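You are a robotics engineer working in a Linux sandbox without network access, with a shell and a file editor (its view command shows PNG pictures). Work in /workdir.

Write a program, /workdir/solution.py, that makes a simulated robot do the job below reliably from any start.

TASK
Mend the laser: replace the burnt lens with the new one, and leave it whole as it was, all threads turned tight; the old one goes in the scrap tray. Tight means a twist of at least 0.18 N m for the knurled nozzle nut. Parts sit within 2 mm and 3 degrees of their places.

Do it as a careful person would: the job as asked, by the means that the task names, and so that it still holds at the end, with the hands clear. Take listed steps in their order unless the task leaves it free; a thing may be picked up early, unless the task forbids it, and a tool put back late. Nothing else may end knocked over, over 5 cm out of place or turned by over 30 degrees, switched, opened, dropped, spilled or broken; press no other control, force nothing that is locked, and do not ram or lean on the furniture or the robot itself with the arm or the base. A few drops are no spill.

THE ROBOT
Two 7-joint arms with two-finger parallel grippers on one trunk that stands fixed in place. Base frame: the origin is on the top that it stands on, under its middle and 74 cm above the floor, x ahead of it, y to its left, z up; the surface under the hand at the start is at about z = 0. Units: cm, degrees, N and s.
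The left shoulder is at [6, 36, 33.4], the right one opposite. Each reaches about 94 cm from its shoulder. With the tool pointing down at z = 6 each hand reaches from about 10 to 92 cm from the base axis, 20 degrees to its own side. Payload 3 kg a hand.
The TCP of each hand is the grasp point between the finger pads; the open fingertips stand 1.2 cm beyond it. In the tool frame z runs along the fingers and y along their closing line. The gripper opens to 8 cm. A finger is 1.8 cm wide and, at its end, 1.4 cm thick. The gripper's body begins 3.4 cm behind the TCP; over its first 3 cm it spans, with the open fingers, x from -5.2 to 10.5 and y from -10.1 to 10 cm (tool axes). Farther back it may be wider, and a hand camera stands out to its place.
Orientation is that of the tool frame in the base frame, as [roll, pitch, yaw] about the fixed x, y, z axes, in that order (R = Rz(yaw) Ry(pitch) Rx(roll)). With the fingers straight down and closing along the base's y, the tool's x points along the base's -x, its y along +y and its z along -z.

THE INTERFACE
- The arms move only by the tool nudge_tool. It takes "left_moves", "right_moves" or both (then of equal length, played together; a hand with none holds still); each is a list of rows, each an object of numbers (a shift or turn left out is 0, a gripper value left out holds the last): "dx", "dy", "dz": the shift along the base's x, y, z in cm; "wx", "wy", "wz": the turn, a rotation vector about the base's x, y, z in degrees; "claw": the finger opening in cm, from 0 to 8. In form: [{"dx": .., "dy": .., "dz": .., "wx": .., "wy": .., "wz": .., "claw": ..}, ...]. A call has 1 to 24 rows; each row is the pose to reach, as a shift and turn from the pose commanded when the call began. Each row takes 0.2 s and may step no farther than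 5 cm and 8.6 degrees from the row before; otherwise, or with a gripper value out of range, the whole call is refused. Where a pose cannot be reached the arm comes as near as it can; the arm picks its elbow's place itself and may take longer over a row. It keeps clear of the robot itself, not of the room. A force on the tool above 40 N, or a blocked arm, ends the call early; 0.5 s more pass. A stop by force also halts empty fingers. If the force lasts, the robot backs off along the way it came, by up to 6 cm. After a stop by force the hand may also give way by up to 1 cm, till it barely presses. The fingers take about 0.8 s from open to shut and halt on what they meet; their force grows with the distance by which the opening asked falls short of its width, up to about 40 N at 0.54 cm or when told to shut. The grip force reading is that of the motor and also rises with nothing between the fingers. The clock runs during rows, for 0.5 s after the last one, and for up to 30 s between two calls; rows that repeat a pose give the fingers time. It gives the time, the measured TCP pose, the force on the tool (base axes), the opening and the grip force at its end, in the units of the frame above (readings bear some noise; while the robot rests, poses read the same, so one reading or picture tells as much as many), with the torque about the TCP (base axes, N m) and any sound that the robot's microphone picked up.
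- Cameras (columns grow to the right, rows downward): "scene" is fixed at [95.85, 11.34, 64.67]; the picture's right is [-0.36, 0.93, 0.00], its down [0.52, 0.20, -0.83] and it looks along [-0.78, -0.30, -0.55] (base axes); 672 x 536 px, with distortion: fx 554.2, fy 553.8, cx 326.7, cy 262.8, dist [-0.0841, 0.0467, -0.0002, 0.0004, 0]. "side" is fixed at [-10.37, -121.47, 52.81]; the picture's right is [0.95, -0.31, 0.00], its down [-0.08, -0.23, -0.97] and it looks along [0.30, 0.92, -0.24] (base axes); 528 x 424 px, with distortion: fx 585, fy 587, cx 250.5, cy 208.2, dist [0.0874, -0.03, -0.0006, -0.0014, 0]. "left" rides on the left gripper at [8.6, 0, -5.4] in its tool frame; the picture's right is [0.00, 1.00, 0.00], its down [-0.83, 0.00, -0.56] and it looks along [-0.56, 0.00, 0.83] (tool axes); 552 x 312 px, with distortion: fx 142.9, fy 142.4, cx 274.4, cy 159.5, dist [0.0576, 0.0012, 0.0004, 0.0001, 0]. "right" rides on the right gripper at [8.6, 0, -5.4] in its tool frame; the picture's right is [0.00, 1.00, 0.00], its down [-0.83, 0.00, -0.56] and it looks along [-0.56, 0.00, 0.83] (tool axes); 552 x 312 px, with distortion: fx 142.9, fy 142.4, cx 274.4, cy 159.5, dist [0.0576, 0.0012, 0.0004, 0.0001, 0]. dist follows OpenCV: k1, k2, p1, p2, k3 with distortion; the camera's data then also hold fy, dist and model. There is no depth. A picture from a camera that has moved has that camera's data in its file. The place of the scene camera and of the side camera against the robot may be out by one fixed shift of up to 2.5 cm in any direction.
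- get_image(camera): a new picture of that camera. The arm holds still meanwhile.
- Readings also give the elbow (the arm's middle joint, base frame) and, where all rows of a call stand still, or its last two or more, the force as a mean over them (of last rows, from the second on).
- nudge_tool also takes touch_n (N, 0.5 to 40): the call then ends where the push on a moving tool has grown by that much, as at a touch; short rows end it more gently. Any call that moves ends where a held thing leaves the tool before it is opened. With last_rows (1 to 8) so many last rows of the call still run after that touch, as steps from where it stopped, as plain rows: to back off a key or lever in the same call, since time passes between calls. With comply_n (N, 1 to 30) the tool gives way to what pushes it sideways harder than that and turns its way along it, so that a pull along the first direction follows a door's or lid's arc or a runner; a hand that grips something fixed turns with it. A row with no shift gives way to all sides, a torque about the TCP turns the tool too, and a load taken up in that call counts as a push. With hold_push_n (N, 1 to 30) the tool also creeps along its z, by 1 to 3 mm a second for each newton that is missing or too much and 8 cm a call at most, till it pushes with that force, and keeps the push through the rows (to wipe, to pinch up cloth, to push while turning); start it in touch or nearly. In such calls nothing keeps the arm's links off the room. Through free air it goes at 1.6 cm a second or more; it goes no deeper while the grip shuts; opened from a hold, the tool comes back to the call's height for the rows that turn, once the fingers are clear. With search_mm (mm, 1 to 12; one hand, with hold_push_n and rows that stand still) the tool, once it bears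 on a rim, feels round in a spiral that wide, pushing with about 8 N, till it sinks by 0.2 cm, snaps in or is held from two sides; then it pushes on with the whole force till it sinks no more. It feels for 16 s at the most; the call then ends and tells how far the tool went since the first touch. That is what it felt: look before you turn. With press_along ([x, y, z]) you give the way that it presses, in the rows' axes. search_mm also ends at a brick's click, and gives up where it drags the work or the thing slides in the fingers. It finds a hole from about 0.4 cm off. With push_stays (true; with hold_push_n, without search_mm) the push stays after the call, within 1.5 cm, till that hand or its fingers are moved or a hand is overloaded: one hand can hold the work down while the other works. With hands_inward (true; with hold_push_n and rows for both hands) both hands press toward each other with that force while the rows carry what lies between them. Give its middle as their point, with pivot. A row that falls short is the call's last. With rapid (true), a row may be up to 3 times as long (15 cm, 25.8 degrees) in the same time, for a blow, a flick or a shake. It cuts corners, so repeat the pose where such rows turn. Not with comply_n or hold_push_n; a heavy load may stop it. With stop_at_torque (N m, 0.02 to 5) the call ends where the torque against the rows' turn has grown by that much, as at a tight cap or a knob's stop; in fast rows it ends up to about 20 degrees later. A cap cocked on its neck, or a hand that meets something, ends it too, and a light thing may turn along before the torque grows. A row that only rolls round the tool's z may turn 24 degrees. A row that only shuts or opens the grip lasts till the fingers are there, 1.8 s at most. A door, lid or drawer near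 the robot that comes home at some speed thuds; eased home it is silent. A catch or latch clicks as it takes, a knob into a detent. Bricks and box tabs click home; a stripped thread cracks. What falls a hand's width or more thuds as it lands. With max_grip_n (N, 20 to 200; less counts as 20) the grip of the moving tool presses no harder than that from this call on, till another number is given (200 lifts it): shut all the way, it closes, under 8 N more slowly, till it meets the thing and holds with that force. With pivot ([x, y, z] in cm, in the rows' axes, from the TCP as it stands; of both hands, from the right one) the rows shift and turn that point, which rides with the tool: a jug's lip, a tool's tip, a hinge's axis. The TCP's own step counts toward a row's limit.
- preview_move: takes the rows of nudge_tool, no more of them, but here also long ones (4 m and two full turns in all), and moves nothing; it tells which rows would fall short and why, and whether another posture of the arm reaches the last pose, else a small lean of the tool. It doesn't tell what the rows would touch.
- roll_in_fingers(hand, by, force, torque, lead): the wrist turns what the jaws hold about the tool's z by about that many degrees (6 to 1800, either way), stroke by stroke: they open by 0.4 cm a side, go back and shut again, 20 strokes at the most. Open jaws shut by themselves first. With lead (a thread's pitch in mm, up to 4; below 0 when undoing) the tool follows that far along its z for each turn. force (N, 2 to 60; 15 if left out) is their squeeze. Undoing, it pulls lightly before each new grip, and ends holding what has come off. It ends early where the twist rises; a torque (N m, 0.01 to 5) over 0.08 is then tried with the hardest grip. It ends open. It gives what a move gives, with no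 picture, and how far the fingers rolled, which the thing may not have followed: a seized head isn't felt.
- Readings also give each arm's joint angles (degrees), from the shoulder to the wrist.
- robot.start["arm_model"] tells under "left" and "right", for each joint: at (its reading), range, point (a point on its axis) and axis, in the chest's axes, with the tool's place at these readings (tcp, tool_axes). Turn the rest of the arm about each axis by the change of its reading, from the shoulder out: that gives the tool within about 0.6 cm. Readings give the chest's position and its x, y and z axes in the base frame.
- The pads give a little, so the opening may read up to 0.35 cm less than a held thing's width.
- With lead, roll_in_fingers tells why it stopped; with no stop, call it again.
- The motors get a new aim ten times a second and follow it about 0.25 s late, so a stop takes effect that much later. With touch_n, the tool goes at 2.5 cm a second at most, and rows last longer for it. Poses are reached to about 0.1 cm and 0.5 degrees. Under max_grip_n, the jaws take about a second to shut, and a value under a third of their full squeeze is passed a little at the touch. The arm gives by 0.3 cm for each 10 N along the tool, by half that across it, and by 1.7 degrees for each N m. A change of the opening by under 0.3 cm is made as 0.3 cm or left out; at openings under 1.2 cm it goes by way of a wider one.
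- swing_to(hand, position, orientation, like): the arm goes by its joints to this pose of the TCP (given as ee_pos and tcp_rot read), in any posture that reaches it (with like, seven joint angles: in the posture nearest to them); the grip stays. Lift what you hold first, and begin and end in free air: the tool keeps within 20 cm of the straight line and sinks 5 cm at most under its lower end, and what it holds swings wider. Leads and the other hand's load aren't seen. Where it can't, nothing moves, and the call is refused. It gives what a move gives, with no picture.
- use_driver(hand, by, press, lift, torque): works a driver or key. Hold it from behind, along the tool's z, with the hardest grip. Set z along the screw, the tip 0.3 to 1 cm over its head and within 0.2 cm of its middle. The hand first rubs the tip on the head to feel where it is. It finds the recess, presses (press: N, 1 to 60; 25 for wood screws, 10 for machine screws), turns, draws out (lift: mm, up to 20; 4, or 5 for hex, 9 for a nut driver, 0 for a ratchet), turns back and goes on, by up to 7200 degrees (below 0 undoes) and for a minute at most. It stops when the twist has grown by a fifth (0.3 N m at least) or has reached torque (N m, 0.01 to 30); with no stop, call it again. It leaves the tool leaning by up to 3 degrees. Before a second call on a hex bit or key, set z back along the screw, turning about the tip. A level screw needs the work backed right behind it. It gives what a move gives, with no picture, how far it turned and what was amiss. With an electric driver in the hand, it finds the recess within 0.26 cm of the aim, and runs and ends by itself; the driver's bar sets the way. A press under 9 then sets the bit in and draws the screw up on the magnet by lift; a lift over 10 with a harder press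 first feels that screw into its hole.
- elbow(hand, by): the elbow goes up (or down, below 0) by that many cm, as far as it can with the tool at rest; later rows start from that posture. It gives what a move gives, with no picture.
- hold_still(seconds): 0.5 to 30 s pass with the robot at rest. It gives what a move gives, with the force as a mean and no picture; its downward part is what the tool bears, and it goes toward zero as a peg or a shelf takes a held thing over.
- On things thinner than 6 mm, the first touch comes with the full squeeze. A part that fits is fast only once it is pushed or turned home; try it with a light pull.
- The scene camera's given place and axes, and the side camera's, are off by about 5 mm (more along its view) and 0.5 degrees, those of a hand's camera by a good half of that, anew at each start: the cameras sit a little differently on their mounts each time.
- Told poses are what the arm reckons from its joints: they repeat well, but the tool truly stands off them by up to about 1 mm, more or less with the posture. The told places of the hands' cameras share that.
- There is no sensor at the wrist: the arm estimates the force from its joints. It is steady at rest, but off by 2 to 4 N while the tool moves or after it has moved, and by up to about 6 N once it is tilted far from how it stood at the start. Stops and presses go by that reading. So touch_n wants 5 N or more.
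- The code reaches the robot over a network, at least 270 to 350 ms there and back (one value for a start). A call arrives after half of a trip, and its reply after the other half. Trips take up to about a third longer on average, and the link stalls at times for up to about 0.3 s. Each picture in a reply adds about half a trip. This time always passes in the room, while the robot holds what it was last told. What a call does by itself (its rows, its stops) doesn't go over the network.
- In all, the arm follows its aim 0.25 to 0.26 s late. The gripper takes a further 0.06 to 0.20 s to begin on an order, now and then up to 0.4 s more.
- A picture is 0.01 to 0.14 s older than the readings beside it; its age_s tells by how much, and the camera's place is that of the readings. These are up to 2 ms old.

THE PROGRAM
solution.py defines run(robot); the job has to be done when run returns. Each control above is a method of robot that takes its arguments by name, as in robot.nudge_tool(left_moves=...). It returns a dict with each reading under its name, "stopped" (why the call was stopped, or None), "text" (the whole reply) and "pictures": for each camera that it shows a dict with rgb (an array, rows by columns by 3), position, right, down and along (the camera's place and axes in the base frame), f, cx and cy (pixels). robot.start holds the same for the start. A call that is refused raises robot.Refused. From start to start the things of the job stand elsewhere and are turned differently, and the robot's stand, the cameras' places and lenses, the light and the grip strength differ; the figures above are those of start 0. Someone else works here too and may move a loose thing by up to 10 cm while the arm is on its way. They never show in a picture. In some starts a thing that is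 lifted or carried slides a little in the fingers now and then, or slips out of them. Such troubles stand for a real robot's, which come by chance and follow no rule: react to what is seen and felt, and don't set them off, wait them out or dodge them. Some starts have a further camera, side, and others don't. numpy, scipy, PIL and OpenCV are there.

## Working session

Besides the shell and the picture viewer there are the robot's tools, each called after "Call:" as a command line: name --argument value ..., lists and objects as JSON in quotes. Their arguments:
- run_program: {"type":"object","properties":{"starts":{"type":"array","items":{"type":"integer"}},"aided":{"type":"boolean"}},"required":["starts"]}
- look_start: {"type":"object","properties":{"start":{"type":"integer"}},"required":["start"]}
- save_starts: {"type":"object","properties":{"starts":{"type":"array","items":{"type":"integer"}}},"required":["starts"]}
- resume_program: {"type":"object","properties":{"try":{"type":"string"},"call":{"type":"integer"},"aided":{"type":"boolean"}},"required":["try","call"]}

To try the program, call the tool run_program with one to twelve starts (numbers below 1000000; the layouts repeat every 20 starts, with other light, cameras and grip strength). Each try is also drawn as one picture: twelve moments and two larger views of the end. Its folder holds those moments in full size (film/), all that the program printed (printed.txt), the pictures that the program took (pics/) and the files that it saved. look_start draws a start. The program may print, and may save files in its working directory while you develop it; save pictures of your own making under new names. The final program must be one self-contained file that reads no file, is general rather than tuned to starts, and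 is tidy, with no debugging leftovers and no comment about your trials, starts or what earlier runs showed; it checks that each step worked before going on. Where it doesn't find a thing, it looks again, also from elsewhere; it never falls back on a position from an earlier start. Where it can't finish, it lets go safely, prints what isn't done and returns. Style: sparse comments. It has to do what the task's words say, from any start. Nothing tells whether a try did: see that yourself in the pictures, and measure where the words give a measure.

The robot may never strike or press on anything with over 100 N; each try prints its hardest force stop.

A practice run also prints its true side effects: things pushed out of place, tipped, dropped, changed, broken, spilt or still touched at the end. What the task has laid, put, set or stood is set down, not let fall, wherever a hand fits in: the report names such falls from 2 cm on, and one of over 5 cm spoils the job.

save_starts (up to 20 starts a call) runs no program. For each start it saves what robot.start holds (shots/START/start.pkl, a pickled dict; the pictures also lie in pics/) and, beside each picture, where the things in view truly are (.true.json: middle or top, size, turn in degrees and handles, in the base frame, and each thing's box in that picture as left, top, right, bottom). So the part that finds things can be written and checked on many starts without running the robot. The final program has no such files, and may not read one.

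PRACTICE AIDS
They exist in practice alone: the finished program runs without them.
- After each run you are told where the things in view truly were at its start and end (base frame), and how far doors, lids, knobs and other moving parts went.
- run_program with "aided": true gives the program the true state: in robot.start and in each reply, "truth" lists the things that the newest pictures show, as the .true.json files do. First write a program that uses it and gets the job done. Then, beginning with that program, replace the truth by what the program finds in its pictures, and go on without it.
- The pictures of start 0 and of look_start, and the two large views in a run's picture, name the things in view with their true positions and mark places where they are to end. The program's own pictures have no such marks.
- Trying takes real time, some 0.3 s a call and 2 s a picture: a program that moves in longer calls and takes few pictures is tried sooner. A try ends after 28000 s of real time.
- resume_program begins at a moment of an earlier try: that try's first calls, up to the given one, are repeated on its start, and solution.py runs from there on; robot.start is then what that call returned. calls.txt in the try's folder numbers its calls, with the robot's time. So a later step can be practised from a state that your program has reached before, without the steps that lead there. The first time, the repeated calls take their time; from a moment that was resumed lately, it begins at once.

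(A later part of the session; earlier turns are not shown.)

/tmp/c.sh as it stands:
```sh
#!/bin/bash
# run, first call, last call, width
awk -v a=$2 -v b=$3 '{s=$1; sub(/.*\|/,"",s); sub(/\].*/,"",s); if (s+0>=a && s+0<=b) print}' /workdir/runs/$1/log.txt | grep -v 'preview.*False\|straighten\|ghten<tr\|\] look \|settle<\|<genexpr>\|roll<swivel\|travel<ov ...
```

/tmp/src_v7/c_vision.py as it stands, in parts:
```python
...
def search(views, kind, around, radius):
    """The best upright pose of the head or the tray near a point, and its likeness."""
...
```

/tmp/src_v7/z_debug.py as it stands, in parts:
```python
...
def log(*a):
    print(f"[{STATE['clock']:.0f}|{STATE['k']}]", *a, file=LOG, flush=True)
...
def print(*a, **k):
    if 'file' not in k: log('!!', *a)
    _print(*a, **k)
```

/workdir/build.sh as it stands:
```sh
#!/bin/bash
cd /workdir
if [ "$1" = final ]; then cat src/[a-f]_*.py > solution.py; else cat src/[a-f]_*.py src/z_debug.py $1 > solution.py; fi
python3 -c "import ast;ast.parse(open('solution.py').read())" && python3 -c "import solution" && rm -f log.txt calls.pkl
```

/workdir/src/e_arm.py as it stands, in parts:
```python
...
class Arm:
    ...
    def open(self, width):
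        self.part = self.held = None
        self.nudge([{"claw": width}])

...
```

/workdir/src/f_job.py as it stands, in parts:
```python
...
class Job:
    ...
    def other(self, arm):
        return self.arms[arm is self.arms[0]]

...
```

Call:
run_program --starts '[4,13,17,16]' --aided true

```text
start 4: the program ran to its end; ended at 234 s after 189 calls; force stops 0; side effects: none; picture: runs/044_start4/film.png
truly, at the start (base frame, cm): lens middle [4.7, -20.3, 1.0], turned 161.0 degrees; pressure ring middle [21.0, -11.0, 8.1], turned -90.0 degrees; gas nozzle middle [21.0, -11.0, 12.0], turned -90.0 degrees; knurled nozzle nut middle [21.0, -5.5, 10.6], turned -90.0 degrees; knurled nozzle nut middle [21.0, -16.5, 10.6], turned -90.0 degrees; burnt lens middle [21.0, -11.0, 6.9], turned -90.0 degrees; scrap tray top [21.0, 19.0, 0.4], turned -90.0 degrees; leaflet middle [52.7, 0.3, 13.3], turned -102.0 degrees
truly, at the end (base frame, cm): lens middle [4.7, -20.3, 1.0], turned 161.0 degrees; pressure ring middle [21.0, -11.0, 8.1], turned -90.0 degrees; gas nozzle middle [21.0, -11.0, 12.0], turned -90.0 degrees; knurled nozzle nut middle [21.0, -5.5, 10.6], turned -90.0 degrees; knurled nozzle nut middle [21.0, -16.5, 10.6], turned -90.0 degrees; burnt lens middle [21.0, -11.0, 6.9], turned -90.0 degrees; scrap tray top [21.0, 19.0, 0.4], turned -90.0 degrees
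 36 m m . . . m m m m m m . .
 33 m m . . . m m m m m m . .
 30 . . . . . . . . m m m m .
 27 . . . . . . . . m m m m .
 24 . . . . . . . . m M M M .
 21 . . . . . . . . M M M M .
 18 . . . . . . . . M . . . .
 15 . . . . . . . . . . . . .
 12 . . . . . . . . . . . . .
  9 . . m m m m m . . . . . .
  6 . . . m m m m . . . . . .
  3 . . . . m m m . . . . . .
  0 . . . . M m m M . . . . .

start 13: the program ran to its end; ended at 191 s after 131 calls; force stops 0; side effects: none; picture: runs/044_start13/film.png
truly, at the start (base frame, cm): lens middle [14.1, -0.5, 1.0], turned -116.0 degrees; pressure ring middle [26.0, 4.0, 8.1], turned -90.0 degrees; gas nozzle middle [26.0, 4.0, 12.0], turned -90.0 degrees; knurled nozzle nut middle [26.0, 9.5, 10.6], turned -90.0 degrees; knurled nozzle nut middle [26.0, -1.5, 10.6], turned -90.0 degrees; burnt lens middle [26.0, 4.0, 6.9], turned -90.0 degrees; scrap tray top [26.0, 34.0, 0.4], turned -90.0 degrees; leaflet middle [58.2, -5.2, 13.3], turned -101.0 degrees; torch middle [63.0, 48.0, 2.2], turned -70.0 degrees; scrap tray middle [26.0, 34.0, 1.4], turned -90.0 degrees
truly, at the end (base frame, cm): lens middle [14.1, -0.5, 1.0], turned -116.0 degrees; pressure ring middle [26.0, 4.0, 8.1], turned -90.0 degrees; gas nozzle middle [26.0, 4.0, 12.0], turned -90.0 degrees; knurled nozzle nut middle [26.0, 9.5, 10.6], turned -90.0 degrees; knurled nozzle nut middle [26.0, -1.5, 10.6], turned -90.0 degrees; burnt lens middle [26.0, 4.0, 6.9], turned -90.0 degrees; scrap tray top [26.0, 34.0, 0.4], turned -90.0 degrees
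 41 m m . . . m m m m m m . .
 38 m m . . . m m m m m m . .
 35 . . . . . . . . m m m m .
 32 . . . . . . . . m m m m .
 29 . . . . . . . . m m m M .
 26 . . . . . . . . m m M M .
 23 . . . . . . . . m M M M .
 20 . . . . . . . . m M M M .
 17 . . . . . . . . M M M M .
 14 m m m m m m m m M M M . .
 11 m m m . . . m M M M M . .
  8 M m . . . . . . M M . . .
  5 M . . . . . . . M . . . .

start 17: the program ran to its end; ended at 226 s after 138 calls; force stops 0; side effects: none; picture: runs/044_start17/film.png
truly, at the start (base frame, cm): lens middle [18.3, -18.7, 1.0], turned -42.0 degrees; pressure ring middle [26.0, -1.0, 8.1], turned -90.0 degrees; gas nozzle middle [26.0, -1.0, 12.0], turned -90.0 degrees; knurled nozzle nut middle [26.0, 4.5, 10.6], turned -90.0 degrees; knurled nozzle nut middle [26.0, -6.5, 10.6], turned -90.0 degrees; burnt lens middle [26.0, -1.0, 6.9], turned -90.0 degrees; leaflet middle [48.6, -4.3, 13.3], turned -71.0 degrees; torch middle [63.0, 43.0, 2.2], turned -70.0 degrees
truly, at the end (base frame, cm): lens middle [18.3, -18.7, 1.0], turned -42.0 degrees; pressure ring middle [26.0, -1.0, 8.1], turned -90.0 degrees; gas nozzle middle [26.0, -1.0, 12.0], turned -90.0 degrees; knurled nozzle nut middle [26.0, 4.5, 10.6], turned -90.0 degrees; knurled nozzle nut middle [26.0, -6.5, 10.6], turned -90.0 degrees; burnt lens middle [26.0, -1.0, 6.9], turned -90.0 degrees
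 41 . . . . . . . . . . m . .
 38 . . . . . . . m m m m . .
 35 . . . . . . . . m m m m .
 32 . . . . . . . . m m m m .
 29 . . . . . . . . m m m m .
 26 . . . . . . . . m m m m .
 23 . . . . . . . . m m m m .
 20 . . . . . . . . m m m M .
 17 . . . . . . . . m m M M .
 14 m m m m m m m m m M M . .
 11 M . . . . m m m M M M . .
  8 . . . . . . m M M M . . .
  5 . . . . . . . M M . . . .

start 16: the program ran to its end; ended at 234 s after 152 calls; force stops 0; side effects: none; picture: runs/044_start16/film.png
truly, at the start (base frame, cm): lens middle [21.0, -24.6, 1.0], turned -130.0 degrees; pressure ring middle [31.0, -11.0, 8.1], turned -90.0 degrees; gas nozzle middle [31.0, -11.0, 12.0], turned -90.0 degrees; knurled nozzle nut middle [31.0, -5.5, 10.6], turned -90.0 degrees; knurled nozzle nut middle [31.0, -16.5, 10.6], turned -90.0 degrees; burnt lens middle [31.0, -11.0, 6.9], turned -90.0 degrees; scrap tray top [31.0, 19.0, 0.4], turned -90.0 degrees; leaflet middle [54.4, -11.4, 13.3], turned -79.0 degrees; scrap tray middle [31.0, 19.0, 1.4], turned -90.0 degrees
truly, at the end (base frame, cm): lens middle [21.0, -24.6, 1.0], turned -130.0 degrees; pressure ring middle [31.0, -11.0, 8.1], turned -90.0 degrees; gas nozzle middle [31.0, -11.0, 12.0], turned -90.0 degrees; knurled nozzle nut middle [31.0, -5.5, 10.6], turned -90.0 degrees; knurled nozzle nut middle [31.0, -16.5, 10.6], turned -90.0 degrees; burnt lens middle [31.0, -11.0, 6.9], turned -90.0 degrees; scrap tray top [31.0, 19.0, 0.4], turned -90.0 degrees
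 46 . . . . . . . . . . m . .
 43 . . . . . X M m m m m . .
 40 . . . . . . . . m m m m .
 37 . . . . . . . . m m m m .
 34 . . . . . . . . m m m m .
 31 . . . . . . . . m m m m .
 28 . . . . . . . . m m m m .
 25 . . . . . . . . m m M M .
 22 . . . . . . . . m M M M .
 19 m m m m m m m m M M . . .
 16 m m m m m m M M M . . . .
 13 m m m m m M M M . . . . .
 10 . . m m M M M . . . . . .
```

```bash
cd /workdir && ./build.sh && df -h /workdir | tail -1
```

```text
/dev/vda        252G  7.6G   74G  10% /
```

Call:
run_program --starts '[612,613,614,615,616,617,618,619,632,637,624,628]' --aided true

```text
start 612: the program ran to its end; ended at 963 s after 436 calls; force stops 0; side effects: none; picture: runs/045_start612/film.png
truly, at the start (base frame, cm): lens middle [20.7, -4.7, 1.0], turned 71.0 degrees; pressure ring middle [31.0, -11.0, 8.1], turned -90.0 degrees; gas nozzle middle [31.0, -11.0, 12.0], turned -90.0 degrees; knurled nozzle nut middle [31.0, -5.5, 10.6], turned -90.0 degrees; knurled nozzle nut middle [31.0, -16.5, 10.6], turned -90.0 degrees; burnt lens middle [31.0, -11.0, 6.9], turned -90.0 degrees; scrap tray top [31.0, 19.0, 0.4], turned -90.0 degrees; leaflet middle [55.9, -4.2, 13.3], turned -89.0 degrees; scrap tray middle [31.0, 19.0, 1.4], turned -90.0 degrees; torch middle [68.0, 33.0, 2.2], turned -70.0 degrees
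truly, at the end (base frame, cm): lens middle [31.0, -11.0, 6.9], turned -19.0 degrees; pressure ring middle [31.0, -10.9, 8.1], turned -160.0 degrees; gas nozzle middle [30.9, -10.9, 12.0], turned -90.0 degrees; knurled nozzle nut middle [31.0, -5.5, 10.6], turned -96.0 degrees; knurled nozzle nut middle [31.0, -16.5, 10.6], turned 20.0 degrees; burnt lens middle [31.0, 19.1, 1.4], turned -132.0 degrees; scrap tray top [31.0, 19.0, 0.4], turned -90.0 degrees
The lens is replaced and the head is whole and tight.

start 613: the program ran to its end; ended at 827 s after 401 calls; force stops 0; side effects: none; picture: runs/045_start613/film.png
truly, at the start (base frame, cm): lens middle [14.1, -0.5, 1.0], turned -116.0 degrees; pressure ring middle [26.0, 4.0, 8.1], turned -90.0 degrees; gas nozzle middle [26.0, 4.0, 12.0], turned -90.0 degrees; knurled nozzle nut middle [26.0, 9.5, 10.6], turned -90.0 degrees; knurled nozzle nut middle [26.0, -1.5, 10.6], turned -90.0 degrees; burnt lens middle [26.0, 4.0, 6.9], turned -90.0 degrees; scrap tray top [26.0, 34.0, 0.4], turned -90.0 degrees; leaflet middle [58.2, -5.2, 13.3], turned -101.0 degrees; torch middle [63.0, 48.0, 2.2], turned -70.0 degrees; scrap tray middle [26.0, 34.0, 1.4], turned -90.0 degrees
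truly, at the end (base frame, cm): lens middle [26.0, 4.0, 6.9], turned -56.0 degrees; pressure ring middle [26.1, 4.0, 8.1], turned -80.0 degrees; gas nozzle middle [26.0, 4.0, 12.0], turned -90.0 degrees; knurled nozzle nut middle [26.0, 9.5, 10.6], turned 23.0 degrees; knurled nozzle nut middle [26.0, -1.5, 10.6], turned 48.0 degrees; burnt lens middle [26.2, 34.1, 1.4], turned -134.0 degrees; scrap tray top [26.0, 34.0, 0.4], turned -90.0 degrees
The lens is replaced and the head is whole and tight.

start 614: the program ran to its end; ended at 844 s after 400 calls; force stops 0; side effects: none; picture: runs/045_start614/film.png
truly, at the start (base frame, cm): lens middle [27.1, -30.4, 1.0], turned 5.0 degrees; pressure ring middle [26.0, -6.0, 8.1], turned -90.0 degrees; gas nozzle middle [26.0, -6.0, 12.0], turned -90.0 degrees; knurled nozzle nut middle [26.0, -0.5, 10.6], turned -90.0 degrees; knurled nozzle nut middle [26.0, -11.5, 10.6], turned -90.0 degrees; burnt lens middle [26.0, -6.0, 6.9], turned -90.0 degrees; scrap tray top [26.0, 24.0, 0.4], turned -90.0 degrees; leaflet middle [52.9, -8.8, 13.3], turned -104.0 degrees; torch middle [63.0, 38.0, 2.2], turned -70.0 degrees; scrap tray middle [26.0, 24.0, 1.4], turned -90.0 degrees
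truly, at the end (base frame, cm): lens middle [26.0, -5.9, 6.9], turned 35.0 degrees; pressure ring middle [26.0, -5.9, 8.1], turned -90.0 degrees; gas nozzle middle [26.0, -6.0, 12.0], turned -90.0 degrees; knurled nozzle nut middle [26.0, -0.5, 10.6], turned 101.0 degrees; knurled nozzle nut middle [26.0, -11.5, 10.6], turned -10.0 degrees; burnt lens middle [26.0, 24.0, 1.4], turned -134.0 degrees; scrap tray top [26.0, 24.0, 0.4], turned -90.0 degrees
The lens is replaced and the head is whole and tight.

start 615: the program ran to its end; ended at 878 s after 405 calls; force stops 0; side effects: none; picture: runs/045_start615/film.png
truly, at the start (base frame, cm): lens middle [15.8, -24.2, 1.0], turned 79.0 degrees; gas nozzle middle [31.0, -6.0, 12.0], turned -90.0 degrees; knurled nozzle nut middle [31.0, -0.5, 10.6], turned -90.0 degrees; knurled nozzle nut middle [31.0, -11.5, 10.6], turned -90.0 degrees; burnt lens middle [31.0, -6.0, 6.9], turned -90.0 degrees; scrap tray top [31.0, 24.0, 0.4], turned -90.0 degrees; leaflet middle [55.0, -4.5, 13.3], turned -85.0 degrees; torch middle [68.0, 38.0, 2.2], turned -70.0 degrees; scrap tray middle [31.0, 24.0, 1.4], turned -90.0 degrees
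truly, at the end (base frame, cm): lens middle [31.0, -6.0, 6.9], turned 148.0 degrees; pressure ring middle [31.1, -6.0, 8.1], turned -89.0 degrees; gas nozzle middle [31.0, -6.0, 12.0], turned -90.0 degrees; knurled nozzle nut middle [31.0, -0.5, 10.6], turned 28.0 degrees; knurled nozzle nut middle [31.0, -11.5, 10.6], turned 57.0 degrees; burnt lens middle [31.1, 24.1, 1.4], turned -133.0 degrees; scrap tray top [31.0, 24.0, 0.4], turned -90.0 degrees
The lens is replaced and the head is whole and tight.

start 616: the program ran to its end; ended at 937 s after 440 calls; force stops 0; side effects: none; picture: runs/045_start616/film.png
truly, at the start (base frame, cm): lens middle [21.0, -24.6, 1.0], turned -130.0 degrees; pressure ring middle [31.0, -11.0, 8.1], turned -90.0 degrees; gas nozzle middle [31.0, -11.0, 12.0], turned -90.0 degrees; knurled nozzle nut middle [31.0, -5.5, 10.6], turned -90.0 degrees; knurled nozzle nut middle [31.0, -16.5, 10.6], turned -90.0 degrees; burnt lens middle [31.0, -11.0, 6.9], turned -90.0 degrees; scrap tray top [31.0, 19.0, 0.4], turned -90.0 degrees; leaflet middle [54.4, -11.4, 13.3], turned -79.0 degrees
truly, at the end (base frame, cm): lens middle [31.0, -11.0, 6.9], turned 24.0 degrees; pressure ring middle [31.1, -11.0, 8.1], turned 30.0 degrees; gas nozzle middle [31.1, -11.1, 12.0], turned -90.0 degrees; knurled nozzle nut middle [31.0, -5.5, 10.6], turned 55.0 degrees; knurled nozzle nut middle [31.0, -16.5, 10.6], turned 0.0 degrees; burnt lens middle [31.1, 19.1, 1.4], turned -135.0 degrees; scrap tray top [31.0, 19.0, 0.4], turned -90.0 degrees
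The lens is replaced and the head is whole and tight.

start 617: the program ran to its end; ended at 953 s after 441 calls; force stops 0; side effects: none; picture: runs/045_start617/film.png
truly, at the start (base frame, cm): lens middle [18.3, -18.7, 1.0], turned -42.0 degrees; gas nozzle middle [26.0, -1.0, 12.0], turned -90.0 degrees; knurled nozzle nut middle [26.0, 4.5, 10.6], turned -90.0 degrees; knurled nozzle nut middle [26.0, -6.5, 10.6], turned -90.0 degrees; burnt lens middle [26.0, -1.0, 6.9], turned -90.0 degrees; scrap tray top [26.0, 29.0, 0.4], turned -90.0 degrees; leaflet middle [48.6, -4.3, 13.3], turned -71.0 degrees; torch middle [63.0, 43.0, 2.2], turned -70.0 degrees; scrap tray middle [26.0, 29.0, 1.4], turned -90.0 degrees
truly, at the end (base frame, cm): lens middle [26.0, -1.0, 6.9], turned -36.0 degrees; pressure ring middle [26.0, -1.0, 8.1], turned 30.0 degrees; gas nozzle middle [25.9, -1.0, 12.0], turned -90.0 degrees; knurled nozzle nut middle [26.0, 4.5, 10.6], turned 146.0 degrees; knurled nozzle nut middle [26.0, -6.5, 10.6], turned 94.0 degrees; burnt lens middle [26.0, 29.0, 1.4], turned -43.0 degrees; scrap tray top [26.0, 29.0, 0.4], turned -90.0 degrees
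The lens is replaced and the head is whole and tight.

start 618: the program ran to its end; ended at 843 s after 407 calls; force stops 0; side effects: none; picture: runs/045_start618/film.png
truly, at the start (base frame, cm): lens middle [22.0, -19.9, 1.0], turned 33.0 degrees; pressure ring middle [31.0, -11.0, 8.1], turned -90.0 degrees; gas nozzle middle [31.0, -11.0, 12.0], turned -90.0 degrees; knurled nozzle nut middle [31.0, -5.5, 10.6], turned -90.0 degrees; knurled nozzle nut middle [31.0, -16.5, 10.6], turned -90.0 degrees; burnt lens middle [31.0, -11.0, 6.9], turned -90.0 degrees; scrap tray top [31.0, 19.0, 0.4], turned -90.0 degrees; leaflet middle [61.2, -13.7, 13.3], turned -92.0 degrees; torch middle [68.0, 33.0, 2.2], turned -70.0 degrees; scrap tray middle [31.0, 19.0, 1.4], turned -90.0 degrees
truly, at the end (base frame, cm): lens middle [30.9, -11.0, 6.9], turned 123.0 degrees; pressure ring middle [31.0, -11.0, 8.1], turned -90.0 degrees; gas nozzle middle [31.0, -11.0, 12.0], turned -89.0 degrees; knurled nozzle nut middle [31.0, -5.5, 10.6], turned 45.0 degrees; knurled nozzle nut middle [31.0, -16.5, 10.6], turned -25.0 degrees; burnt lens middle [31.1, 19.1, 1.4], turned -134.0 degrees; scrap tray top [31.0, 19.0, 0.4], turned -90.0 degrees
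The lens is replaced and the head is whole and tight.

start 619: the program ran to its end; ended at 837 s after 384 calls; force stops 0; side effects: none; picture: runs/045_start619/film.png
truly, at the start (base frame, cm): lens middle [38.5, -22.5, 1.0], turned 180.0 degrees; gas nozzle middle [31.0, -1.0, 12.0], turned -90.0 degrees; knurled nozzle nut middle [31.0, 4.5, 10.6], turned -90.0 degrees; knurled nozzle nut middle [31.0, -6.5, 10.6], turned -90.0 degrees; burnt lens middle [31.0, -1.0, 6.9], turned -90.0 degrees; scrap tray top [31.0, 29.0, 0.4], turned -90.0 degrees; leaflet middle [65.0, -2.4, 13.3], turned -93.0 degrees; torch middle [68.0, 43.0, 2.2], turned -70.0 degrees; scrap tray middle [31.0, 29.0, 1.4], turned -90.0 degrees
truly, at the end (base frame, cm): lens middle [31.0, -1.0, 6.9], turned 180.0 degrees; pressure ring middle [31.0, -1.0, 8.1], turned -80.0 degrees; gas nozzle middle [31.0, -1.0, 12.0], turned -90.0 degrees; knurled nozzle nut middle [31.0, 4.5, 10.6], turned 108.0 degrees; knurled nozzle nut middle [31.0, -6.5, 10.6], turned -84.0 degrees; burnt lens middle [31.0, 29.0, 1.4], turned -134.0 degrees; scrap tray top [31.0, 29.0, 0.4], turned -90.0 degrees
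The lens is replaced and the head is whole and tight.

start 632: the program ran to its end; ended at 906 s after 417 calls; force stops 0; side effects: none; picture: runs/045_start632/film.png
truly, at the start (base frame, cm): lens middle [20.7, -4.7, 1.0], turned 71.0 degrees; gas nozzle middle [31.0, -11.0, 12.0], turned -90.0 degrees; knurled nozzle nut middle [31.0, -5.5, 10.6], turned -90.0 degrees; knurled nozzle nut middle [31.0, -16.5, 10.6], turned -90.0 degrees; burnt lens middle [31.0, -11.0, 6.9], turned -90.0 degrees; scrap tray top [31.0, 19.0, 0.4], turned -90.0 degrees; leaflet middle [55.9, -4.2, 13.3], turned -89.0 degrees; torch middle [68.0, 33.0, 2.2], turned -70.0 degrees
truly, at the end (base frame, cm): lens middle [31.0, -11.0, 6.9], turned 11.0 degrees; pressure ring middle [31.0, -11.0, 8.1], turned -90.0 degrees; gas nozzle middle [31.0, -11.0, 12.0], turned -89.0 degrees; knurled nozzle nut middle [31.0, -5.5, 10.6], turned -4.0 degrees; knurled nozzle nut middle [31.0, -16.5, 10.6], turned 6.0 degrees; burnt lens middle [31.0, 19.1, 1.4], turned -133.0 degrees; scrap tray top [31.0, 19.0, 0.4], turned -90.0 degrees
The lens is replaced and the head is whole and tight.

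start 637: the program ran to its end; ended at 1087 s after 523 calls; force stops 0; side effects: none; picture: runs/045_start637/film.png
truly, at the start (base frame, cm): lens middle [18.3, -18.7, 1.0], turned -42.0 degrees; pressure ring middle [26.0, -1.0, 8.1], turned -90.0 degrees; gas nozzle middle [26.0, -1.0, 12.0], turned -90.0 degrees; knurled nozzle nut middle [26.0, 4.5, 10.6], turned -90.0 degrees; knurled nozzle nut middle [26.0, -6.5, 10.6], turned -90.0 degrees; burnt lens middle [26.0, -1.0, 6.9], turned -90.0 degrees; scrap tray top [26.0, 29.0, 0.4], turned -90.0 degrees; leaflet middle [48.6, -4.3, 13.3], turned -71.0 degrees; scrap tray middle [26.0, 29.0, 1.4], turned -90.0 degrees; torch middle [63.0, 43.0, 2.2], turned -70.0 degrees
truly, at the end (base frame, cm): lens middle [26.1, -1.0, 6.9], turned -52.0 degrees; pressure ring middle [26.1, -1.1, 8.1], turned 30.0 degrees; gas nozzle middle [26.0, -1.1, 12.0], turned -90.0 degrees; knurled nozzle nut middle [26.0, 4.5, 10.6], turned 141.0 degrees; knurled nozzle nut middle [26.0, -6.5, 10.6], turned 104.0 degrees; burnt lens middle [26.4, 29.2, 1.4], turned -133.0 degrees; scrap tray top [26.0, 29.0, 0.4], turned -90.0 degrees
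Trying again: the nozzle nut slipped.
The lens is replaced and the head is whole and tight.

start 624: the program ran to its end; ended at 992 s after 478 calls; force stops 0; side effects: none; picture: runs/045_start624/film.png
truly, at the start (base frame, cm): lens middle [4.7, -20.3, 1.0], turned 161.0 degrees; pressure ring middle [21.0, -11.0, 8.1], turned -90.0 degrees; gas nozzle middle [21.0, -11.0, 12.0], turned -90.0 degrees; knurled nozzle nut middle [21.0, -5.5, 10.6], turned -90.0 degrees; knurled nozzle nut middle [21.0, -16.5, 10.6], turned -90.0 degrees; burnt lens middle [21.0, -11.0, 6.9], turned -90.0 degrees; scrap tray top [21.0, 19.0, 0.4], turned -90.0 degrees; leaflet middle [52.7, 0.3, 13.3], turned -102.0 degrees
truly, at the end (base frame, cm): lens middle [21.0, -11.0, 6.9], turned 102.0 degrees; pressure ring middle [21.0, -11.0, 8.1], turned -90.0 degrees; gas nozzle middle [20.9, -11.0, 12.0], turned -90.0 degrees; knurled nozzle nut middle [21.0, -5.5, 10.6], turned 91.0 degrees; knurled nozzle nut middle [21.0, -16.5, 10.6], turned 67.0 degrees; burnt lens middle [20.9, 19.0, 1.4], turned -64.0 degrees; scrap tray top [21.0, 19.0, 0.4], turned -90.0 degrees
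Trying again: the gas nozzle shifted in the fingers.
Trying again: the gas nozzle slipped.
The lens is replaced and the head is whole and tight.

start 628: the program ran to its end; ended at 892 s after 423 calls; force stops 0; side effects: none; picture: runs/045_start628/film.png
truly, at the start (base frame, cm): lens middle [23.0, -11.5, 1.0], turned -13.0 degrees; pressure ring middle [31.0, 4.0, 8.1], turned -90.0 degrees; gas nozzle middle [31.0, 4.0, 12.0], turned -90.0 degrees; knurled nozzle nut middle [31.0, 9.5, 10.6], turned -90.0 degrees; knurled nozzle nut middle [31.0, -1.5, 10.6], turned -90.0 degrees; burnt lens middle [31.0, 4.0, 6.9], turned -90.0 degrees; scrap tray top [31.0, 34.0, 0.4], turned -90.0 degrees; scrap tray middle [31.0, 34.0, 1.4], turned -90.0 degrees; leaflet middle [53.8, 4.0, 13.3], turned -84.0 degrees; torch middle [68.0, 48.0, 2.2], turned -70.0 degrees
truly, at the end (base frame, cm): lens middle [31.0, 4.0, 6.9], turned -13.0 degrees; pressure ring middle [31.0, 4.1, 8.1], turned -131.0 degrees; gas nozzle middle [31.0, 4.0, 12.0], turned -90.0 degrees; knurled nozzle nut middle [31.0, 9.5, 10.6], turned -10.0 degrees; knurled nozzle nut middle [31.0, -1.5, 10.6], turned 26.0 degrees; burnt lens middle [30.9, 34.1, 1.4], turned -135.0 degrees; scrap tray top [31.0, 34.0, 0.4], turned -90.0 degrees
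Trying again: the gas nozzle slipped.
The lens is replaced and the head is whole and tight.
```

```bash
cd /workdir && n=$(grep -m1 '!! Trying' runs/045_start624/log.txt | sed 's/.*|\([0-9]*\)\].*/\1/'); /tmp/c.sh 045_start624 $((n-3)) $((n+25)) 170; echo; grep '!!\|== \|examine\|lying\|follow' runs/045_start637/log.txt | grep -v '\] look' | cut -c1-150 | sed -n 1,60p
```

```text
[292] l move<descend_onto<pick_up [36.02 2.12 2.92] yaw -24.8 tilt 0.4 F [0.8, -1.3, -0.4] w 4.72 
[294] l close<grip<pick_up [36.03 2.14 2.91] yaw -25.3 tilt 0.1 F [0.3, -0.2, -1.5] w 3.18 
[295] l move<pick_up<take [36.05 2.08 6. ] yaw -25.3 tilt 0.1 F [-0.1, 1.0, -0.8] w 1.96 
[295] !! Trying again: the gas nozzle shifted in the fingers.
[295] == recover gas nozzle
[296] l recover<persist<run [36.19 2.05 7.5 ] yaw -25.3 tilt 0.1 F [0.1, -1.4, -1.7] w 0.0 row 4: the held thing left the tool 
[296] !! Trying again: the gas nozzle slipped.
[296] == recover gas nozzle
[297] l open<recover<persist [36.19 2.05 7.49] yaw -25.3 tilt 0.1 F [-0.1, -1.3, -1.7] w 3.81 
[298] l recover<persist<run [36.18 2.06 11.5 ] yaw -25.3 tilt 0.1 F [1.0, -0.4, -2.8] w 3.81 
[298] == hunt gas nozzle
[306] l move<travel<close_views [36.19 2.06 20.32] yaw -78.9 tilt 0.0 F [0.3, 0.3, -1.3] w 3.81 
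[307] l move<travel<close_views [35.98 2.14 9.56] yaw 26.8 tilt 0.2 F [0.0, -0.2, -1.1] w 3.81 
[314] lying [36.14 2. 2.6 ] -> [36.03 2.08 3.02] tilt 0 support 0.95
[314] -> examine gas nozzle True [36.03 2.08 0. ] [([35.9, 2.1, 3.0], 65.0, 0)]
[314] == take gas nozzle
[315] -> plan_pick gas nozzle True cpu 3.2
[316] l open<spread<pick_up [36.25 2.04 9.56] yaw 146.4 tilt 0.2 F [-0.6, 1.5, -2.2] w 4.69 
[317] l move<travel<pick_up [36.22 2.08 10.89] yaw 146.4 tilt 0.2 F [0.6, -0.2, -1.8] w 4.69 
[318] l move<travel<pick_up [36.17 2.08 10.81] yaw -119.4 tilt 0.1 F [1.0, -0.8, -1.9] w 4.69 
[319] l move<travel<pick_up [36.05 2.04 10.79] yaw -24.5 tilt 0.3 F [0.2, -0.6, -2.0] w 4.69 
[320] l move<travel<pick_up [35.99 2.16 8.92] yaw -24.6 tilt 0.0 F [1.3, 0.8, -2.1] w 4.69 

[82|42] == hunt new lens
[103|54]    lying [ 18.5  -19.     0.95] -> [ 18.42 -18.82   0.95] tilt 0 support 0.88
[103|54] -> examine new lens True [ 18.42 -18.82  -0.  ] [([18.3, -18.7, 1.0], -42.0, 0)]
[103|54] == take nozzle nut
[195|85] -> follow nozzle nut True [ 32.05 -22.06   0.  ] [([26.0, 4.5, 10.6], -90.0, 0), ([31.9, -22.0, 0.8], 22.0, 0)]
[195|85] == take nozzle nut
[281|113] !! Trying again: the nozzle nut slipped.
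[281|113] == recover nozzle nut
[285|116] == hunt nozzle nut
[306|129]    lying [42.5  -4.75  1.1 ] -> [43.5 -4.6  1.1] tilt 44 support 0.47
[306|129]    lying [41.67  1.29  1.1 ] -> [41.94 -1.35  1.28] tilt 90 support 0.42
[306|129] -> examine nozzle nut False [26.01  4.4   0.  ] [([8.0, -1.3, 0.8], 131.0, 180), ([31.9, -22.0, 0.8], 22.0, 0)]
[335|142]    lying [ 8.5 -1.   1.1] -> [ 8.07 -1.41  0.81] tilt 180 support 0.80
[335|142] -> examine nozzle nut True [ 8.07 -1.41  1.62] [([8.0, -1.3, 0.8], 131.0, 180), ([31.9, -22.0, 0.8], 22.0, 0)]
[335|142] == take nozzle nut
[397|181]    lying [ 32.  -28.    1.1] -> [ 32.08 -28.05   0.81] tilt 180 support 0.74
[397|181] -> examine nozzle nut True [ 32.08 -28.05   1.62] [([31.9, -28.0, 0.8], 110.0, 180), ([31.9, -22.0, 0.8], 22.0, 0)]
[397|181] == take nozzle nut
[474|216]    lying [ 36.25 -33.75   1.1 ] -> [ 36.24 -33.84   1.1 ] tilt 44 support 0.72
[474|216] -> examine nozzle nut True [ 35.69 -33.72   0.52] [([36.1, -33.8, 1.1], 135.0, 44), ([31.9, -22.0, 0.8], 22.0, 0)]
[474|216] == take nozzle nut
[515|236] -> follow nozzle nut True [ 38.01 -23.66   0.  ] [([38.0, -23.8, 0.8], 149.0, 0), ([31.9, -22.0, 0.8], 22.0, 0)]
[515|236] == take gas nozzle
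[567|259] -> follow gas nozzle True [16.04 -0.04  0.  ] [([15.9, 0.0, 3.0], 90.0, 0)]
[567|259] == take pressure ring
[600|277] -> follow pressure ring True [ 29.98 -16.04  -0.  ] [([29.9, -15.9, 0.9], -110.0, 0)]
[631|292] == take burnt lens
[664|309] -> follow burnt lens True [26.28 29.16  0.4 ] [([26.4, 29.2, 1.4], -133.0, 0)]
[664|309] == take new lens
[694|322] -> follow new lens True [ 18.42 -18.86  -0.  ] [([18.3, -18.7, 1.0], -42.0, 0)]
[722|339] == take pressure ring
[735|347] -> follow pressure ring True [ 29.98 -16.    -0.  ] [([29.9, -15.9, 0.9], -110.0, 0)]
[762|362] == take gas nozzle
[773|367] -> follow gas nozzle True [16.03 -0.05  0.  ] [([15.9, 0.0, 3.0], 90.0, 0)]
[811|387] == take nozzle nut
[824|393] -> follow nozzle nut True [ 38.12 -23.83   0.  ] [([38.0, -23.8, 0.8], 149.0, 0), ([31.9, -22.0, 0.8], 22.0, 0)]
[930|443] == take nozzle nut
[939|449] -> follow nozzle nut True [ 32.03 -22.07   0.  ] [([26.0, 4.5, 10.6], 143.0, 0), ([31.9, -22.0, 0.8], 22.0, 0)]
[1077|518] !! The lens is replaced and the head is whole and tight.
```

```bash
cd /workdir && python3 - <<'E'
import re,glob,collections,numpy as np
S=collections.defaultdict(list); stops=collections.Counter(); other=collections.Counter()
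for f in sorted(glob.glob('runs/045_*/log.txt')):
    for l in open(f):
        m=re.search(r'\]\s+fit (\S+) .*support ([0-9.]+)',l)
        if m: S[m.group(1)].append((float(m.group(2)),f.split('/')[1][4:]))
        m=re.search(r'\]\s+[lr] (\S+) .*stopped',l)
        if m: stops[m.group(1)]+=1
        m=re.search(r'\]\s+[lr] (feel_in|sidestep)\S* ',l)
        if m: other[m.group(1)]+=1
        m=re.search(r'search .*score ([0-9.]+)',l)
        if m: S['search'].append((float(m.group(1)),f.split('/')[1][4:]))
        if re.search(r'-> (follow|examine|is_seated|plan_\w+) .* False',l): other[' '.join(l.split('->')[1].split()[:3])]+=1
for k,v in S.items(): print(k,len(v),sorted(v)[:4],np.median([x[0] for x in v]))
print(stops); print(other)
E
```

```text
search 48 [(0.78, 'start612'), (0.78, 'start617'), (0.78, 'start618'), (0.78, 'start632')] 0.9
survey<persist<run 12 [(0.44, 'start624'), (0.47, 'start632'), (0.48, 'start615'), (0.56, 'start616')] 0.595
calibrate<survey<persist 12 [(0.86, 'start612'), (0.86, 'start613'), (0.86, 'start624'), (0.86, 'start637')] 0.88
calibrate<measure_head<survey 12 [(0.88, 'start617'), (0.88, 'start619'), (0.9, 'start612'), (0.91, 'start616')] 0.915
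measure_head<survey<persist 12 [(0.83, 'start619'), (0.85, 'start612'), (0.85, 'start617'), (0.87, 'start618')] 0.875
<genexpr><measure_grip<install 120 [(0.56, 'start612'), (0.62, 'start619'), (0.62, 'start619'), (0.65, 'start612')] 0.83
is_seated<install<refit 60 [(0.76, 'start619'), (0.79, 'start632'), (0.8, 'start617'), (0.8, 'start618')] 0.9
is_seated<finish<persist 36 [(0.74, 'start619'), (0.75, 'start617'), (0.77, 'start612'), (0.8, 'start618')] 0.91
is_seated<find_again<recover 1 [(0.22, 'start637')] 0.22
Counter({'lower<install<refit': 64, 'lower<set_down<park': 59, 'pulls_free<screw_on<install': 24, 'lower<set_down<discard': 12, 'feel_in<install<refit': 3, 'recover<persist<run': 1, 'move<travel<install': 1, 'move<travel<park': 1})
Counter({'feel_in': 3, 'follow new lens': 2, 'plan_spot nozzle nut': 2, 'follow nozzle nut': 1, 'follow pressure ring': 1, 'is_seated nozzle nut': 1, 'examine nozzle nut': 1})
```

```bash
cd /workdir && ./build.sh final && cp solution.py /tmp/final_v2.py && awk 'length>110' solution.py
```

```text
(no output)
```

Call:
run_program --starts '[712,713,714,715,716,717,718,719,720,721,722,723]' --aided false

```text
start 712: the program ran to its end; ended at 851 s after 396 calls; force stops 0; side effects: none; picture: runs/046_start712/film.png
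truly, at the start (base frame, cm): lens middle [20.7, -4.7, 1.0], turned 71.0 degrees; pressure ring middle [31.0, -11.0, 8.1], turned -90.0 degrees; gas nozzle middle [31.0, -11.0, 12.0], turned -90.0 degrees; knurled nozzle nut middle [31.0, -5.5, 10.6], turned -90.0 degrees; knurled nozzle nut middle [31.0, -16.5, 10.6], turned -90.0 degrees; burnt lens middle [31.0, -11.0, 6.9], turned -90.0 degrees; scrap tray top [31.0, 19.0, 0.4], turned -90.0 degrees; leaflet middle [55.9, -4.2, 13.3], turned -89.0 degrees
truly, at the end (base frame, cm): lens middle [31.0, -11.0, 6.9], turned 12.0 degrees; pressure ring middle [31.1, -11.0, 8.1], turned -90.0 degrees; gas nozzle middle [31.0, -11.1, 12.0], turned -90.0 degrees; knurled nozzle nut middle [31.0, -5.5, 10.6], turned 0.0 degrees; knurled nozzle nut middle [31.0, -16.5, 10.6], turned 7.0 degrees; burnt lens middle [31.0, 19.1, 1.4], turned -134.0 degrees; scrap tray top [31.0, 19.0, 0.4], turned -90.0 degrees
The lens is replaced and the head is whole and tight.

start 713: the program ran to its end; ended at 1066 s after 510 calls; force stops 3, the hardest at 48 N; side effects: none; picture: runs/046_start713/film.png
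truly, at the start (base frame, cm): lens middle [14.1, -0.5, 1.0], turned -116.0 degrees; pressure ring middle [26.0, 4.0, 8.1], turned -90.0 degrees; gas nozzle middle [26.0, 4.0, 12.0], turned -90.0 degrees; knurled nozzle nut middle [26.0, 9.5, 10.6], turned -90.0 degrees; knurled nozzle nut middle [26.0, -1.5, 10.6], turned -90.0 degrees; burnt lens middle [26.0, 4.0, 6.9], turned -90.0 degrees; scrap tray top [26.0, 34.0, 0.4], turned -90.0 degrees; leaflet middle [58.2, -5.2, 13.3], turned -101.0 degrees
truly, at the end (base frame, cm): lens middle [26.0, 4.1, 6.9], turned -63.0 degrees; pressure ring middle [26.0, 4.1, 8.1], turned -58.0 degrees; gas nozzle middle [26.0, 4.1, 12.0], turned -90.0 degrees; knurled nozzle nut middle [26.0, 9.5, 10.6], turned 23.0 degrees; knurled nozzle nut middle [26.0, -1.5, 10.6], turned 46.0 degrees; burnt lens middle [26.0, 34.1, 1.4], turned -44.0 degrees; scrap tray top [26.0, 34.0, 0.4], turned -90.0 degrees
Trying again: the pressure ring slipped.
Trying again: the pressure ring does not go into its place.
Trying again: the pressure ring slipped.
The lens is replaced and the head is whole and tight.

start 714: the program ran to its end; ended at 883 s after 419 calls; force stops 0; side effects: none; picture: runs/046_start714/film.png
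truly, at the start (base frame, cm): lens middle [27.1, -30.4, 1.0], turned 5.0 degrees; pressure ring middle [26.0, -6.0, 8.1], turned -90.0 degrees; gas nozzle middle [26.0, -6.0, 12.0], turned -90.0 degrees; knurled nozzle nut middle [26.0, -0.5, 10.6], turned -90.0 degrees; knurled nozzle nut middle [26.0, -11.5, 10.6], turned -90.0 degrees; burnt lens middle [26.0, -6.0, 6.9], turned -90.0 degrees; scrap tray top [26.0, 24.0, 0.4], turned -90.0 degrees; leaflet middle [52.9, -8.8, 13.3], turned -104.0 degrees; torch middle [63.0, 38.0, 2.2], turned -70.0 degrees
truly, at the end (base frame, cm): lens middle [25.9, -6.0, 6.9], turned 35.0 degrees; pressure ring middle [26.0, -5.9, 8.1], turned -90.0 degrees; gas nozzle middle [26.0, -6.0, 12.0], turned -90.0 degrees; knurled nozzle nut middle [26.0, -0.5, 10.6], turned -2.0 degrees; knurled nozzle nut middle [26.0, -11.5, 10.6], turned 3.0 degrees; burnt lens middle [26.0, 24.0, 1.4], turned -45.0 degrees; scrap tray top [26.0, 24.0, 0.4], turned -90.0 degrees
Trying again: the gas nozzle slipped.
The lens is replaced and the head is whole and tight.

start 715: the program ran to its end; ended at 901 s after 415 calls; force stops 0; side effects: none; picture: runs/046_start715/film.png
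truly, at the start (base frame, cm): lens middle [15.8, -24.2, 1.0], turned 79.0 degrees; pressure ring middle [31.0, -6.0, 8.1], turned -90.0 degrees; gas nozzle middle [31.0, -6.0, 12.0], turned -90.0 degrees; knurled nozzle nut middle [31.0, -0.5, 10.6], turned -90.0 degrees; knurled nozzle nut middle [31.0, -11.5, 10.6], turned -90.0 degrees; burnt lens middle [31.0, -6.0, 6.9], turned -90.0 degrees; scrap tray top [31.0, 24.0, 0.4], turned -90.0 degrees; leaflet middle [55.0, -4.5, 13.3], turned -85.0 degrees; torch middle [68.0, 38.0, 2.2], turned -70.0 degrees; scrap tray middle [31.0, 24.0, 1.4], turned -90.0 degrees
truly, at the end (base frame, cm): lens middle [31.0, -5.9, 6.9], turned -21.0 degrees; pressure ring middle [31.0, -5.9, 8.1], turned -80.0 degrees; gas nozzle middle [31.0, -6.0, 12.0], turned -90.0 degrees; knurled nozzle nut middle [31.0, -0.5, 10.6], turned 3.0 degrees; knurled nozzle nut middle [31.0, -11.5, 10.6], turned 166.0 degrees; burnt lens middle [31.2, 24.0, 1.4], turned -134.0 degrees; scrap tray top [31.0, 24.0, 0.4], turned -90.0 degrees
The lens is replaced and the head is whole and tight.

start 716: the program ran to its end; ended at 943 s after 450 calls; force stops 0; side effects: none; picture: runs/046_start716/film.png
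truly, at the start (base frame, cm): lens middle [21.0, -24.6, 1.0], turned -130.0 degrees; pressure ring middle [31.0, -11.0, 8.1], turned -90.0 degrees; gas nozzle middle [31.0, -11.0, 12.0], turned -90.0 degrees; knurled nozzle nut middle [31.0, -5.5, 10.6], turned -90.0 degrees; knurled nozzle nut middle [31.0, -16.5, 10.6], turned -90.0 degrees; burnt lens middle [31.0, -11.0, 6.9], turned -90.0 degrees; scrap tray top [31.0, 19.0, 0.4], turned -90.0 degrees; leaflet middle [54.4, -11.4, 13.3], turned -79.0 degrees; scrap tray middle [31.0, 19.0, 1.4], turned -90.0 degrees
truly, at the end (base frame, cm): lens middle [31.0, -11.1, 6.9], turned -78.0 degrees; pressure ring middle [31.0, -11.1, 8.1], turned 20.0 degrees; gas nozzle middle [31.0, -11.0, 12.0], turned -90.0 degrees; knurled nozzle nut middle [31.0, -5.5, 10.6], turned 30.0 degrees; knurled nozzle nut middle [31.0, -16.5, 10.6], turned 2.0 degrees; burnt lens middle [31.0, 19.1, 1.4], turned -134.0 degrees; scrap tray top [31.0, 19.0, 0.4], turned -90.0 degrees
The lens is replaced and the head is whole and tight.

start 717: the program ran to its end; ended at 968 s after 456 calls; force stops 0; side effects: none; picture: runs/046_start717/film.png
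truly, at the start (base frame, cm): lens middle [18.3, -18.7, 1.0], turned -42.0 degrees; pressure ring middle [26.0, -1.0, 8.1], turned -90.0 degrees; gas nozzle middle [26.0, -1.0, 12.0], turned -90.0 degrees; knurled nozzle nut middle [26.0, 4.5, 10.6], turned -90.0 degrees; knurled nozzle nut middle [26.0, -6.5, 10.6], turned -90.0 degrees; burnt lens middle [26.0, -1.0, 6.9], turned -90.0 degrees; leaflet middle [48.6, -4.3, 13.3], turned -71.0 degrees; torch middle [63.0, 43.0, 2.2], turned -70.0 degrees
truly, at the end (base frame, cm): lens middle [26.0, -1.0, 6.9], turned -52.0 degrees; pressure ring middle [26.0, -1.0, 8.1], turned 30.0 degrees; gas nozzle middle [26.0, -1.0, 12.0], turned -90.0 degrees; knurled nozzle nut middle [26.0, 4.5, 10.6], turned 130.0 degrees; knurled nozzle nut middle [26.0, -6.5, 10.6], turned 92.0 degrees; burnt lens middle [26.1, 29.1, 1.4], turned -135.0 degrees; scrap tray top [26.0, 29.0, 0.4], turned -90.0 degrees
Trying again: the pressure ring slipped.
Trying again: the nozzle nut slipped.
The lens is replaced and the head is whole and tight.

start 718: the program ran to its end; ended at 824 s after 390 calls; force stops 0; side effects: none; picture: runs/046_start718/film.png
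truly, at the start (base frame, cm): lens middle [22.0, -19.9, 1.0], turned 33.0 degrees; pressure ring middle [31.0, -11.0, 8.1], turned -90.0 degrees; gas nozzle middle [31.0, -11.0, 12.0], turned -90.0 degrees; knurled nozzle nut middle [31.0, -5.5, 10.6], turned -90.0 degrees; knurled nozzle nut middle [31.0, -16.5, 10.6], turned -90.0 degrees; burnt lens middle [31.0, -11.0, 6.9], turned -90.0 degrees; scrap tray top [31.0, 19.0, 0.4], turned -90.0 degrees; leaflet middle [61.2, -13.7, 13.3], turned -92.0 degrees
truly, at the end (base frame, cm): lens middle [31.0, -11.0, 6.9], turned 123.0 degrees; pressure ring middle [31.0, -11.0, 8.1], turned -91.0 degrees; gas nozzle middle [31.0, -11.0, 12.0], turned -90.0 degrees; knurled nozzle nut middle [31.0, -5.5, 10.6], turned 61.0 degrees; knurled nozzle nut middle [31.0, -16.5, 10.6], turned -25.0 degrees; burnt lens middle [31.0, 19.1, 1.4], turned -133.0 degrees; scrap tray top [31.0, 19.0, 0.4], turned -90.0 degrees
The lens is replaced and the head is whole and tight.

start 719: the program ran to its end; ended at 904 s after 418 calls; force stops 0; side effects: none; picture: runs/046_start719/film.png
truly, at the start (base frame, cm): lens middle [38.5, -22.5, 1.0], turned 180.0 degrees; pressure ring middle [31.0, -1.0, 8.1], turned -90.0 degrees; gas nozzle middle [31.0, -1.0, 12.0], turned -90.0 degrees; knurled nozzle nut middle [31.0, 4.5, 10.6], turned -90.0 degrees; knurled nozzle nut middle [31.0, -6.5, 10.6], turned -90.0 degrees; burnt lens middle [31.0, -1.0, 6.9], turned -90.0 degrees; scrap tray top [31.0, 29.0, 0.4], turned -90.0 degrees; leaflet middle [65.0, -2.4, 13.3], turned -93.0 degrees; torch middle [68.0, 43.0, 2.2], turned -70.0 degrees
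truly, at the end (base frame, cm): lens middle [31.0, -0.9, 6.9], turned 180.0 degrees; pressure ring middle [31.0, -0.9, 8.1], turned -80.0 degrees; gas nozzle middle [31.1, -1.1, 12.0], turned -90.0 degrees; knurled nozzle nut middle [31.0, 4.5, 10.6], turned 110.0 degrees; knurled nozzle nut middle [31.0, -6.5, 10.6], turned 37.0 degrees; burnt lens middle [31.0, 29.0, 1.4], turned -134.0 degrees; scrap tray top [31.0, 29.0, 0.4], turned -90.0 degrees
The lens is replaced and the head is whole and tight.

start 720: the program ran to its end; ended at 891 s after 418 calls; force stops 0; side effects: none; picture: runs/046_start720/film.png
truly, at the start (base frame, cm): lens middle [15.6, -23.1, 1.0], turned -178.0 degrees; pressure ring middle [31.0, -11.0, 8.1], turned -90.0 degrees; gas nozzle middle [31.0, -11.0, 12.0], turned -90.0 degrees; knurled nozzle nut middle [31.0, -5.5, 10.6], turned -90.0 degrees; knurled nozzle nut middle [31.0, -16.5, 10.6], turned -90.0 degrees; burnt lens middle [31.0, -11.0, 6.9], turned -90.0 degrees; scrap tray top [31.0, 19.0, 0.4], turned -90.0 degrees; leaflet middle [62.3, -4.1, 13.3], turned -93.0 degrees
truly, at the end (base frame, cm): lens middle [31.0, -11.1, 6.9], turned 102.0 degrees; pressure ring middle [31.0, -11.0, 8.1], turned -79.0 degrees; gas nozzle middle [31.0, -11.0, 12.0], turned -90.0 degrees; knurled nozzle nut middle [31.0, -5.5, 10.6], turned -6.0 degrees; knurled nozzle nut middle [31.0, -16.5, 10.6], turned 1.0 degrees; burnt lens middle [31.1, 19.3, 1.4], turned -134.0 degrees; scrap tray top [31.0, 19.0, 0.4], turned -90.0 degrees
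The lens is replaced and the head is whole and tight.

start 721: the program ran to its end; ended at 854 s after 407 calls; force stops 0; side effects: none; picture: runs/046_start721/film.png
truly, at the start (base frame, cm): lens middle [24.2, -30.3, 1.0], turned 108.0 degrees; pressure ring middle [26.0, -6.0, 8.1], turned -90.0 degrees; gas nozzle middle [26.0, -6.0, 12.0], turned -90.0 degrees; knurled nozzle nut middle [26.0, -0.5, 10.6], turned -90.0 degrees; knurled nozzle nut middle [26.0, -11.5, 10.6], turned -90.0 degrees; burnt lens middle [26.0, -6.0, 6.9], turned -90.0 degrees; scrap tray top [26.0, 24.0, 0.4], turned -90.0 degrees; leaflet middle [56.1, -13.8, 13.3], turned -74.0 degrees; torch middle [63.0, 38.0, 2.2], turned -70.0 degrees
truly, at the end (base frame, cm): lens middle [26.0, -6.0, 6.9], turned 7.0 degrees; pressure ring middle [26.0, -5.9, 8.1], turned -91.0 degrees; gas nozzle middle [25.9, -6.0, 12.0], turned -90.0 degrees; knurled nozzle nut middle [26.0, -0.5, 10.6], turned 100.0 degrees; knurled nozzle nut middle [26.0, -11.5, 10.6], turned 71.0 degrees; burnt lens middle [26.0, 24.1, 1.4], turned -44.0 degrees; scrap tray top [26.0, 24.0, 0.4], turned -90.0 degrees
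The lens is replaced and the head is whole and tight.

start 722: the program ran to its end; ended at 850 s after 402 calls; force stops 0; side effects: none; picture: runs/046_start722/film.png
truly, at the start (base frame, cm): lens middle [29.8, -28.3, 1.0], turned -42.0 degrees; pressure ring middle [26.0, -6.0, 8.1], turned -90.0 degrees; gas nozzle middle [26.0, -6.0, 12.0], turned -90.0 degrees; knurled nozzle nut middle [26.0, -0.5, 10.6], turned -90.0 degrees; knurled nozzle nut middle [26.0, -11.5, 10.6], turned -90.0 degrees; burnt lens middle [26.0, -6.0, 6.9], turned -90.0 degrees; scrap tray top [26.0, 24.0, 0.4], turned -90.0 degrees; leaflet middle [56.7, -4.0, 13.3], turned -106.0 degrees; torch middle [63.0, 38.0, 2.2], turned -70.0 degrees
truly, at the end (base frame, cm): lens middle [26.0, -5.9, 6.9], turned -44.0 degrees; pressure ring middle [26.0, -5.9, 8.1], turned -90.0 degrees; gas nozzle middle [26.0, -6.0, 12.0], turned -90.0 degrees; knurled nozzle nut middle [26.0, -0.5, 10.6], turned 30.0 degrees; knurled nozzle nut middle [26.0, -11.5, 10.6], turned -175.0 degrees; burnt lens middle [26.2, 24.0, 1.4], turned -44.0 degrees; scrap tray top [26.0, 24.0, 0.4], turned -90.0 degrees
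The lens is replaced and the head is whole and tight.

start 723: the program ran to its end; ended at 864 s after 407 calls; force stops 0; side effects: none; picture: runs/046_start723/film.png
truly, at the start (base frame, cm): lens middle [14.4, -8.7, 1.0], turned 91.0 degrees; pressure ring middle [26.0, -6.0, 8.1], turned -90.0 degrees; gas nozzle middle [26.0, -6.0, 12.0], turned -90.0 degrees; knurled nozzle nut middle [26.0, -0.5, 10.6], turned -90.0 degrees; knurled nozzle nut middle [26.0, -11.5, 10.6], turned -90.0 degrees; burnt lens middle [26.0, -6.0, 6.9], turned -90.0 degrees; scrap tray top [26.0, 24.0, 0.4], turned -90.0 degrees; torch middle [63.0, 38.0, 2.2], turned -70.0 degrees; leaflet middle [55.4, -10.3, 13.3], turned -106.0 degrees
truly, at the end (base frame, cm): lens middle [26.0, -5.9, 6.9], turned 2.0 degrees; pressure ring middle [26.0, -5.9, 8.1], turned -96.0 degrees; gas nozzle middle [26.0, -6.0, 12.0], turned -90.0 degrees; knurled nozzle nut middle [26.0, -0.5, 10.6], turned 165.0 degrees; knurled nozzle nut middle [26.0, -11.5, 10.6], turned -25.0 degrees; burnt lens middle [26.0, 24.0, 1.4], turned -135.0 degrees; scrap tray top [26.0, 24.0, 0.4], turned -90.0 degrees
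The lens is replaced and the head is whole and tight.
```

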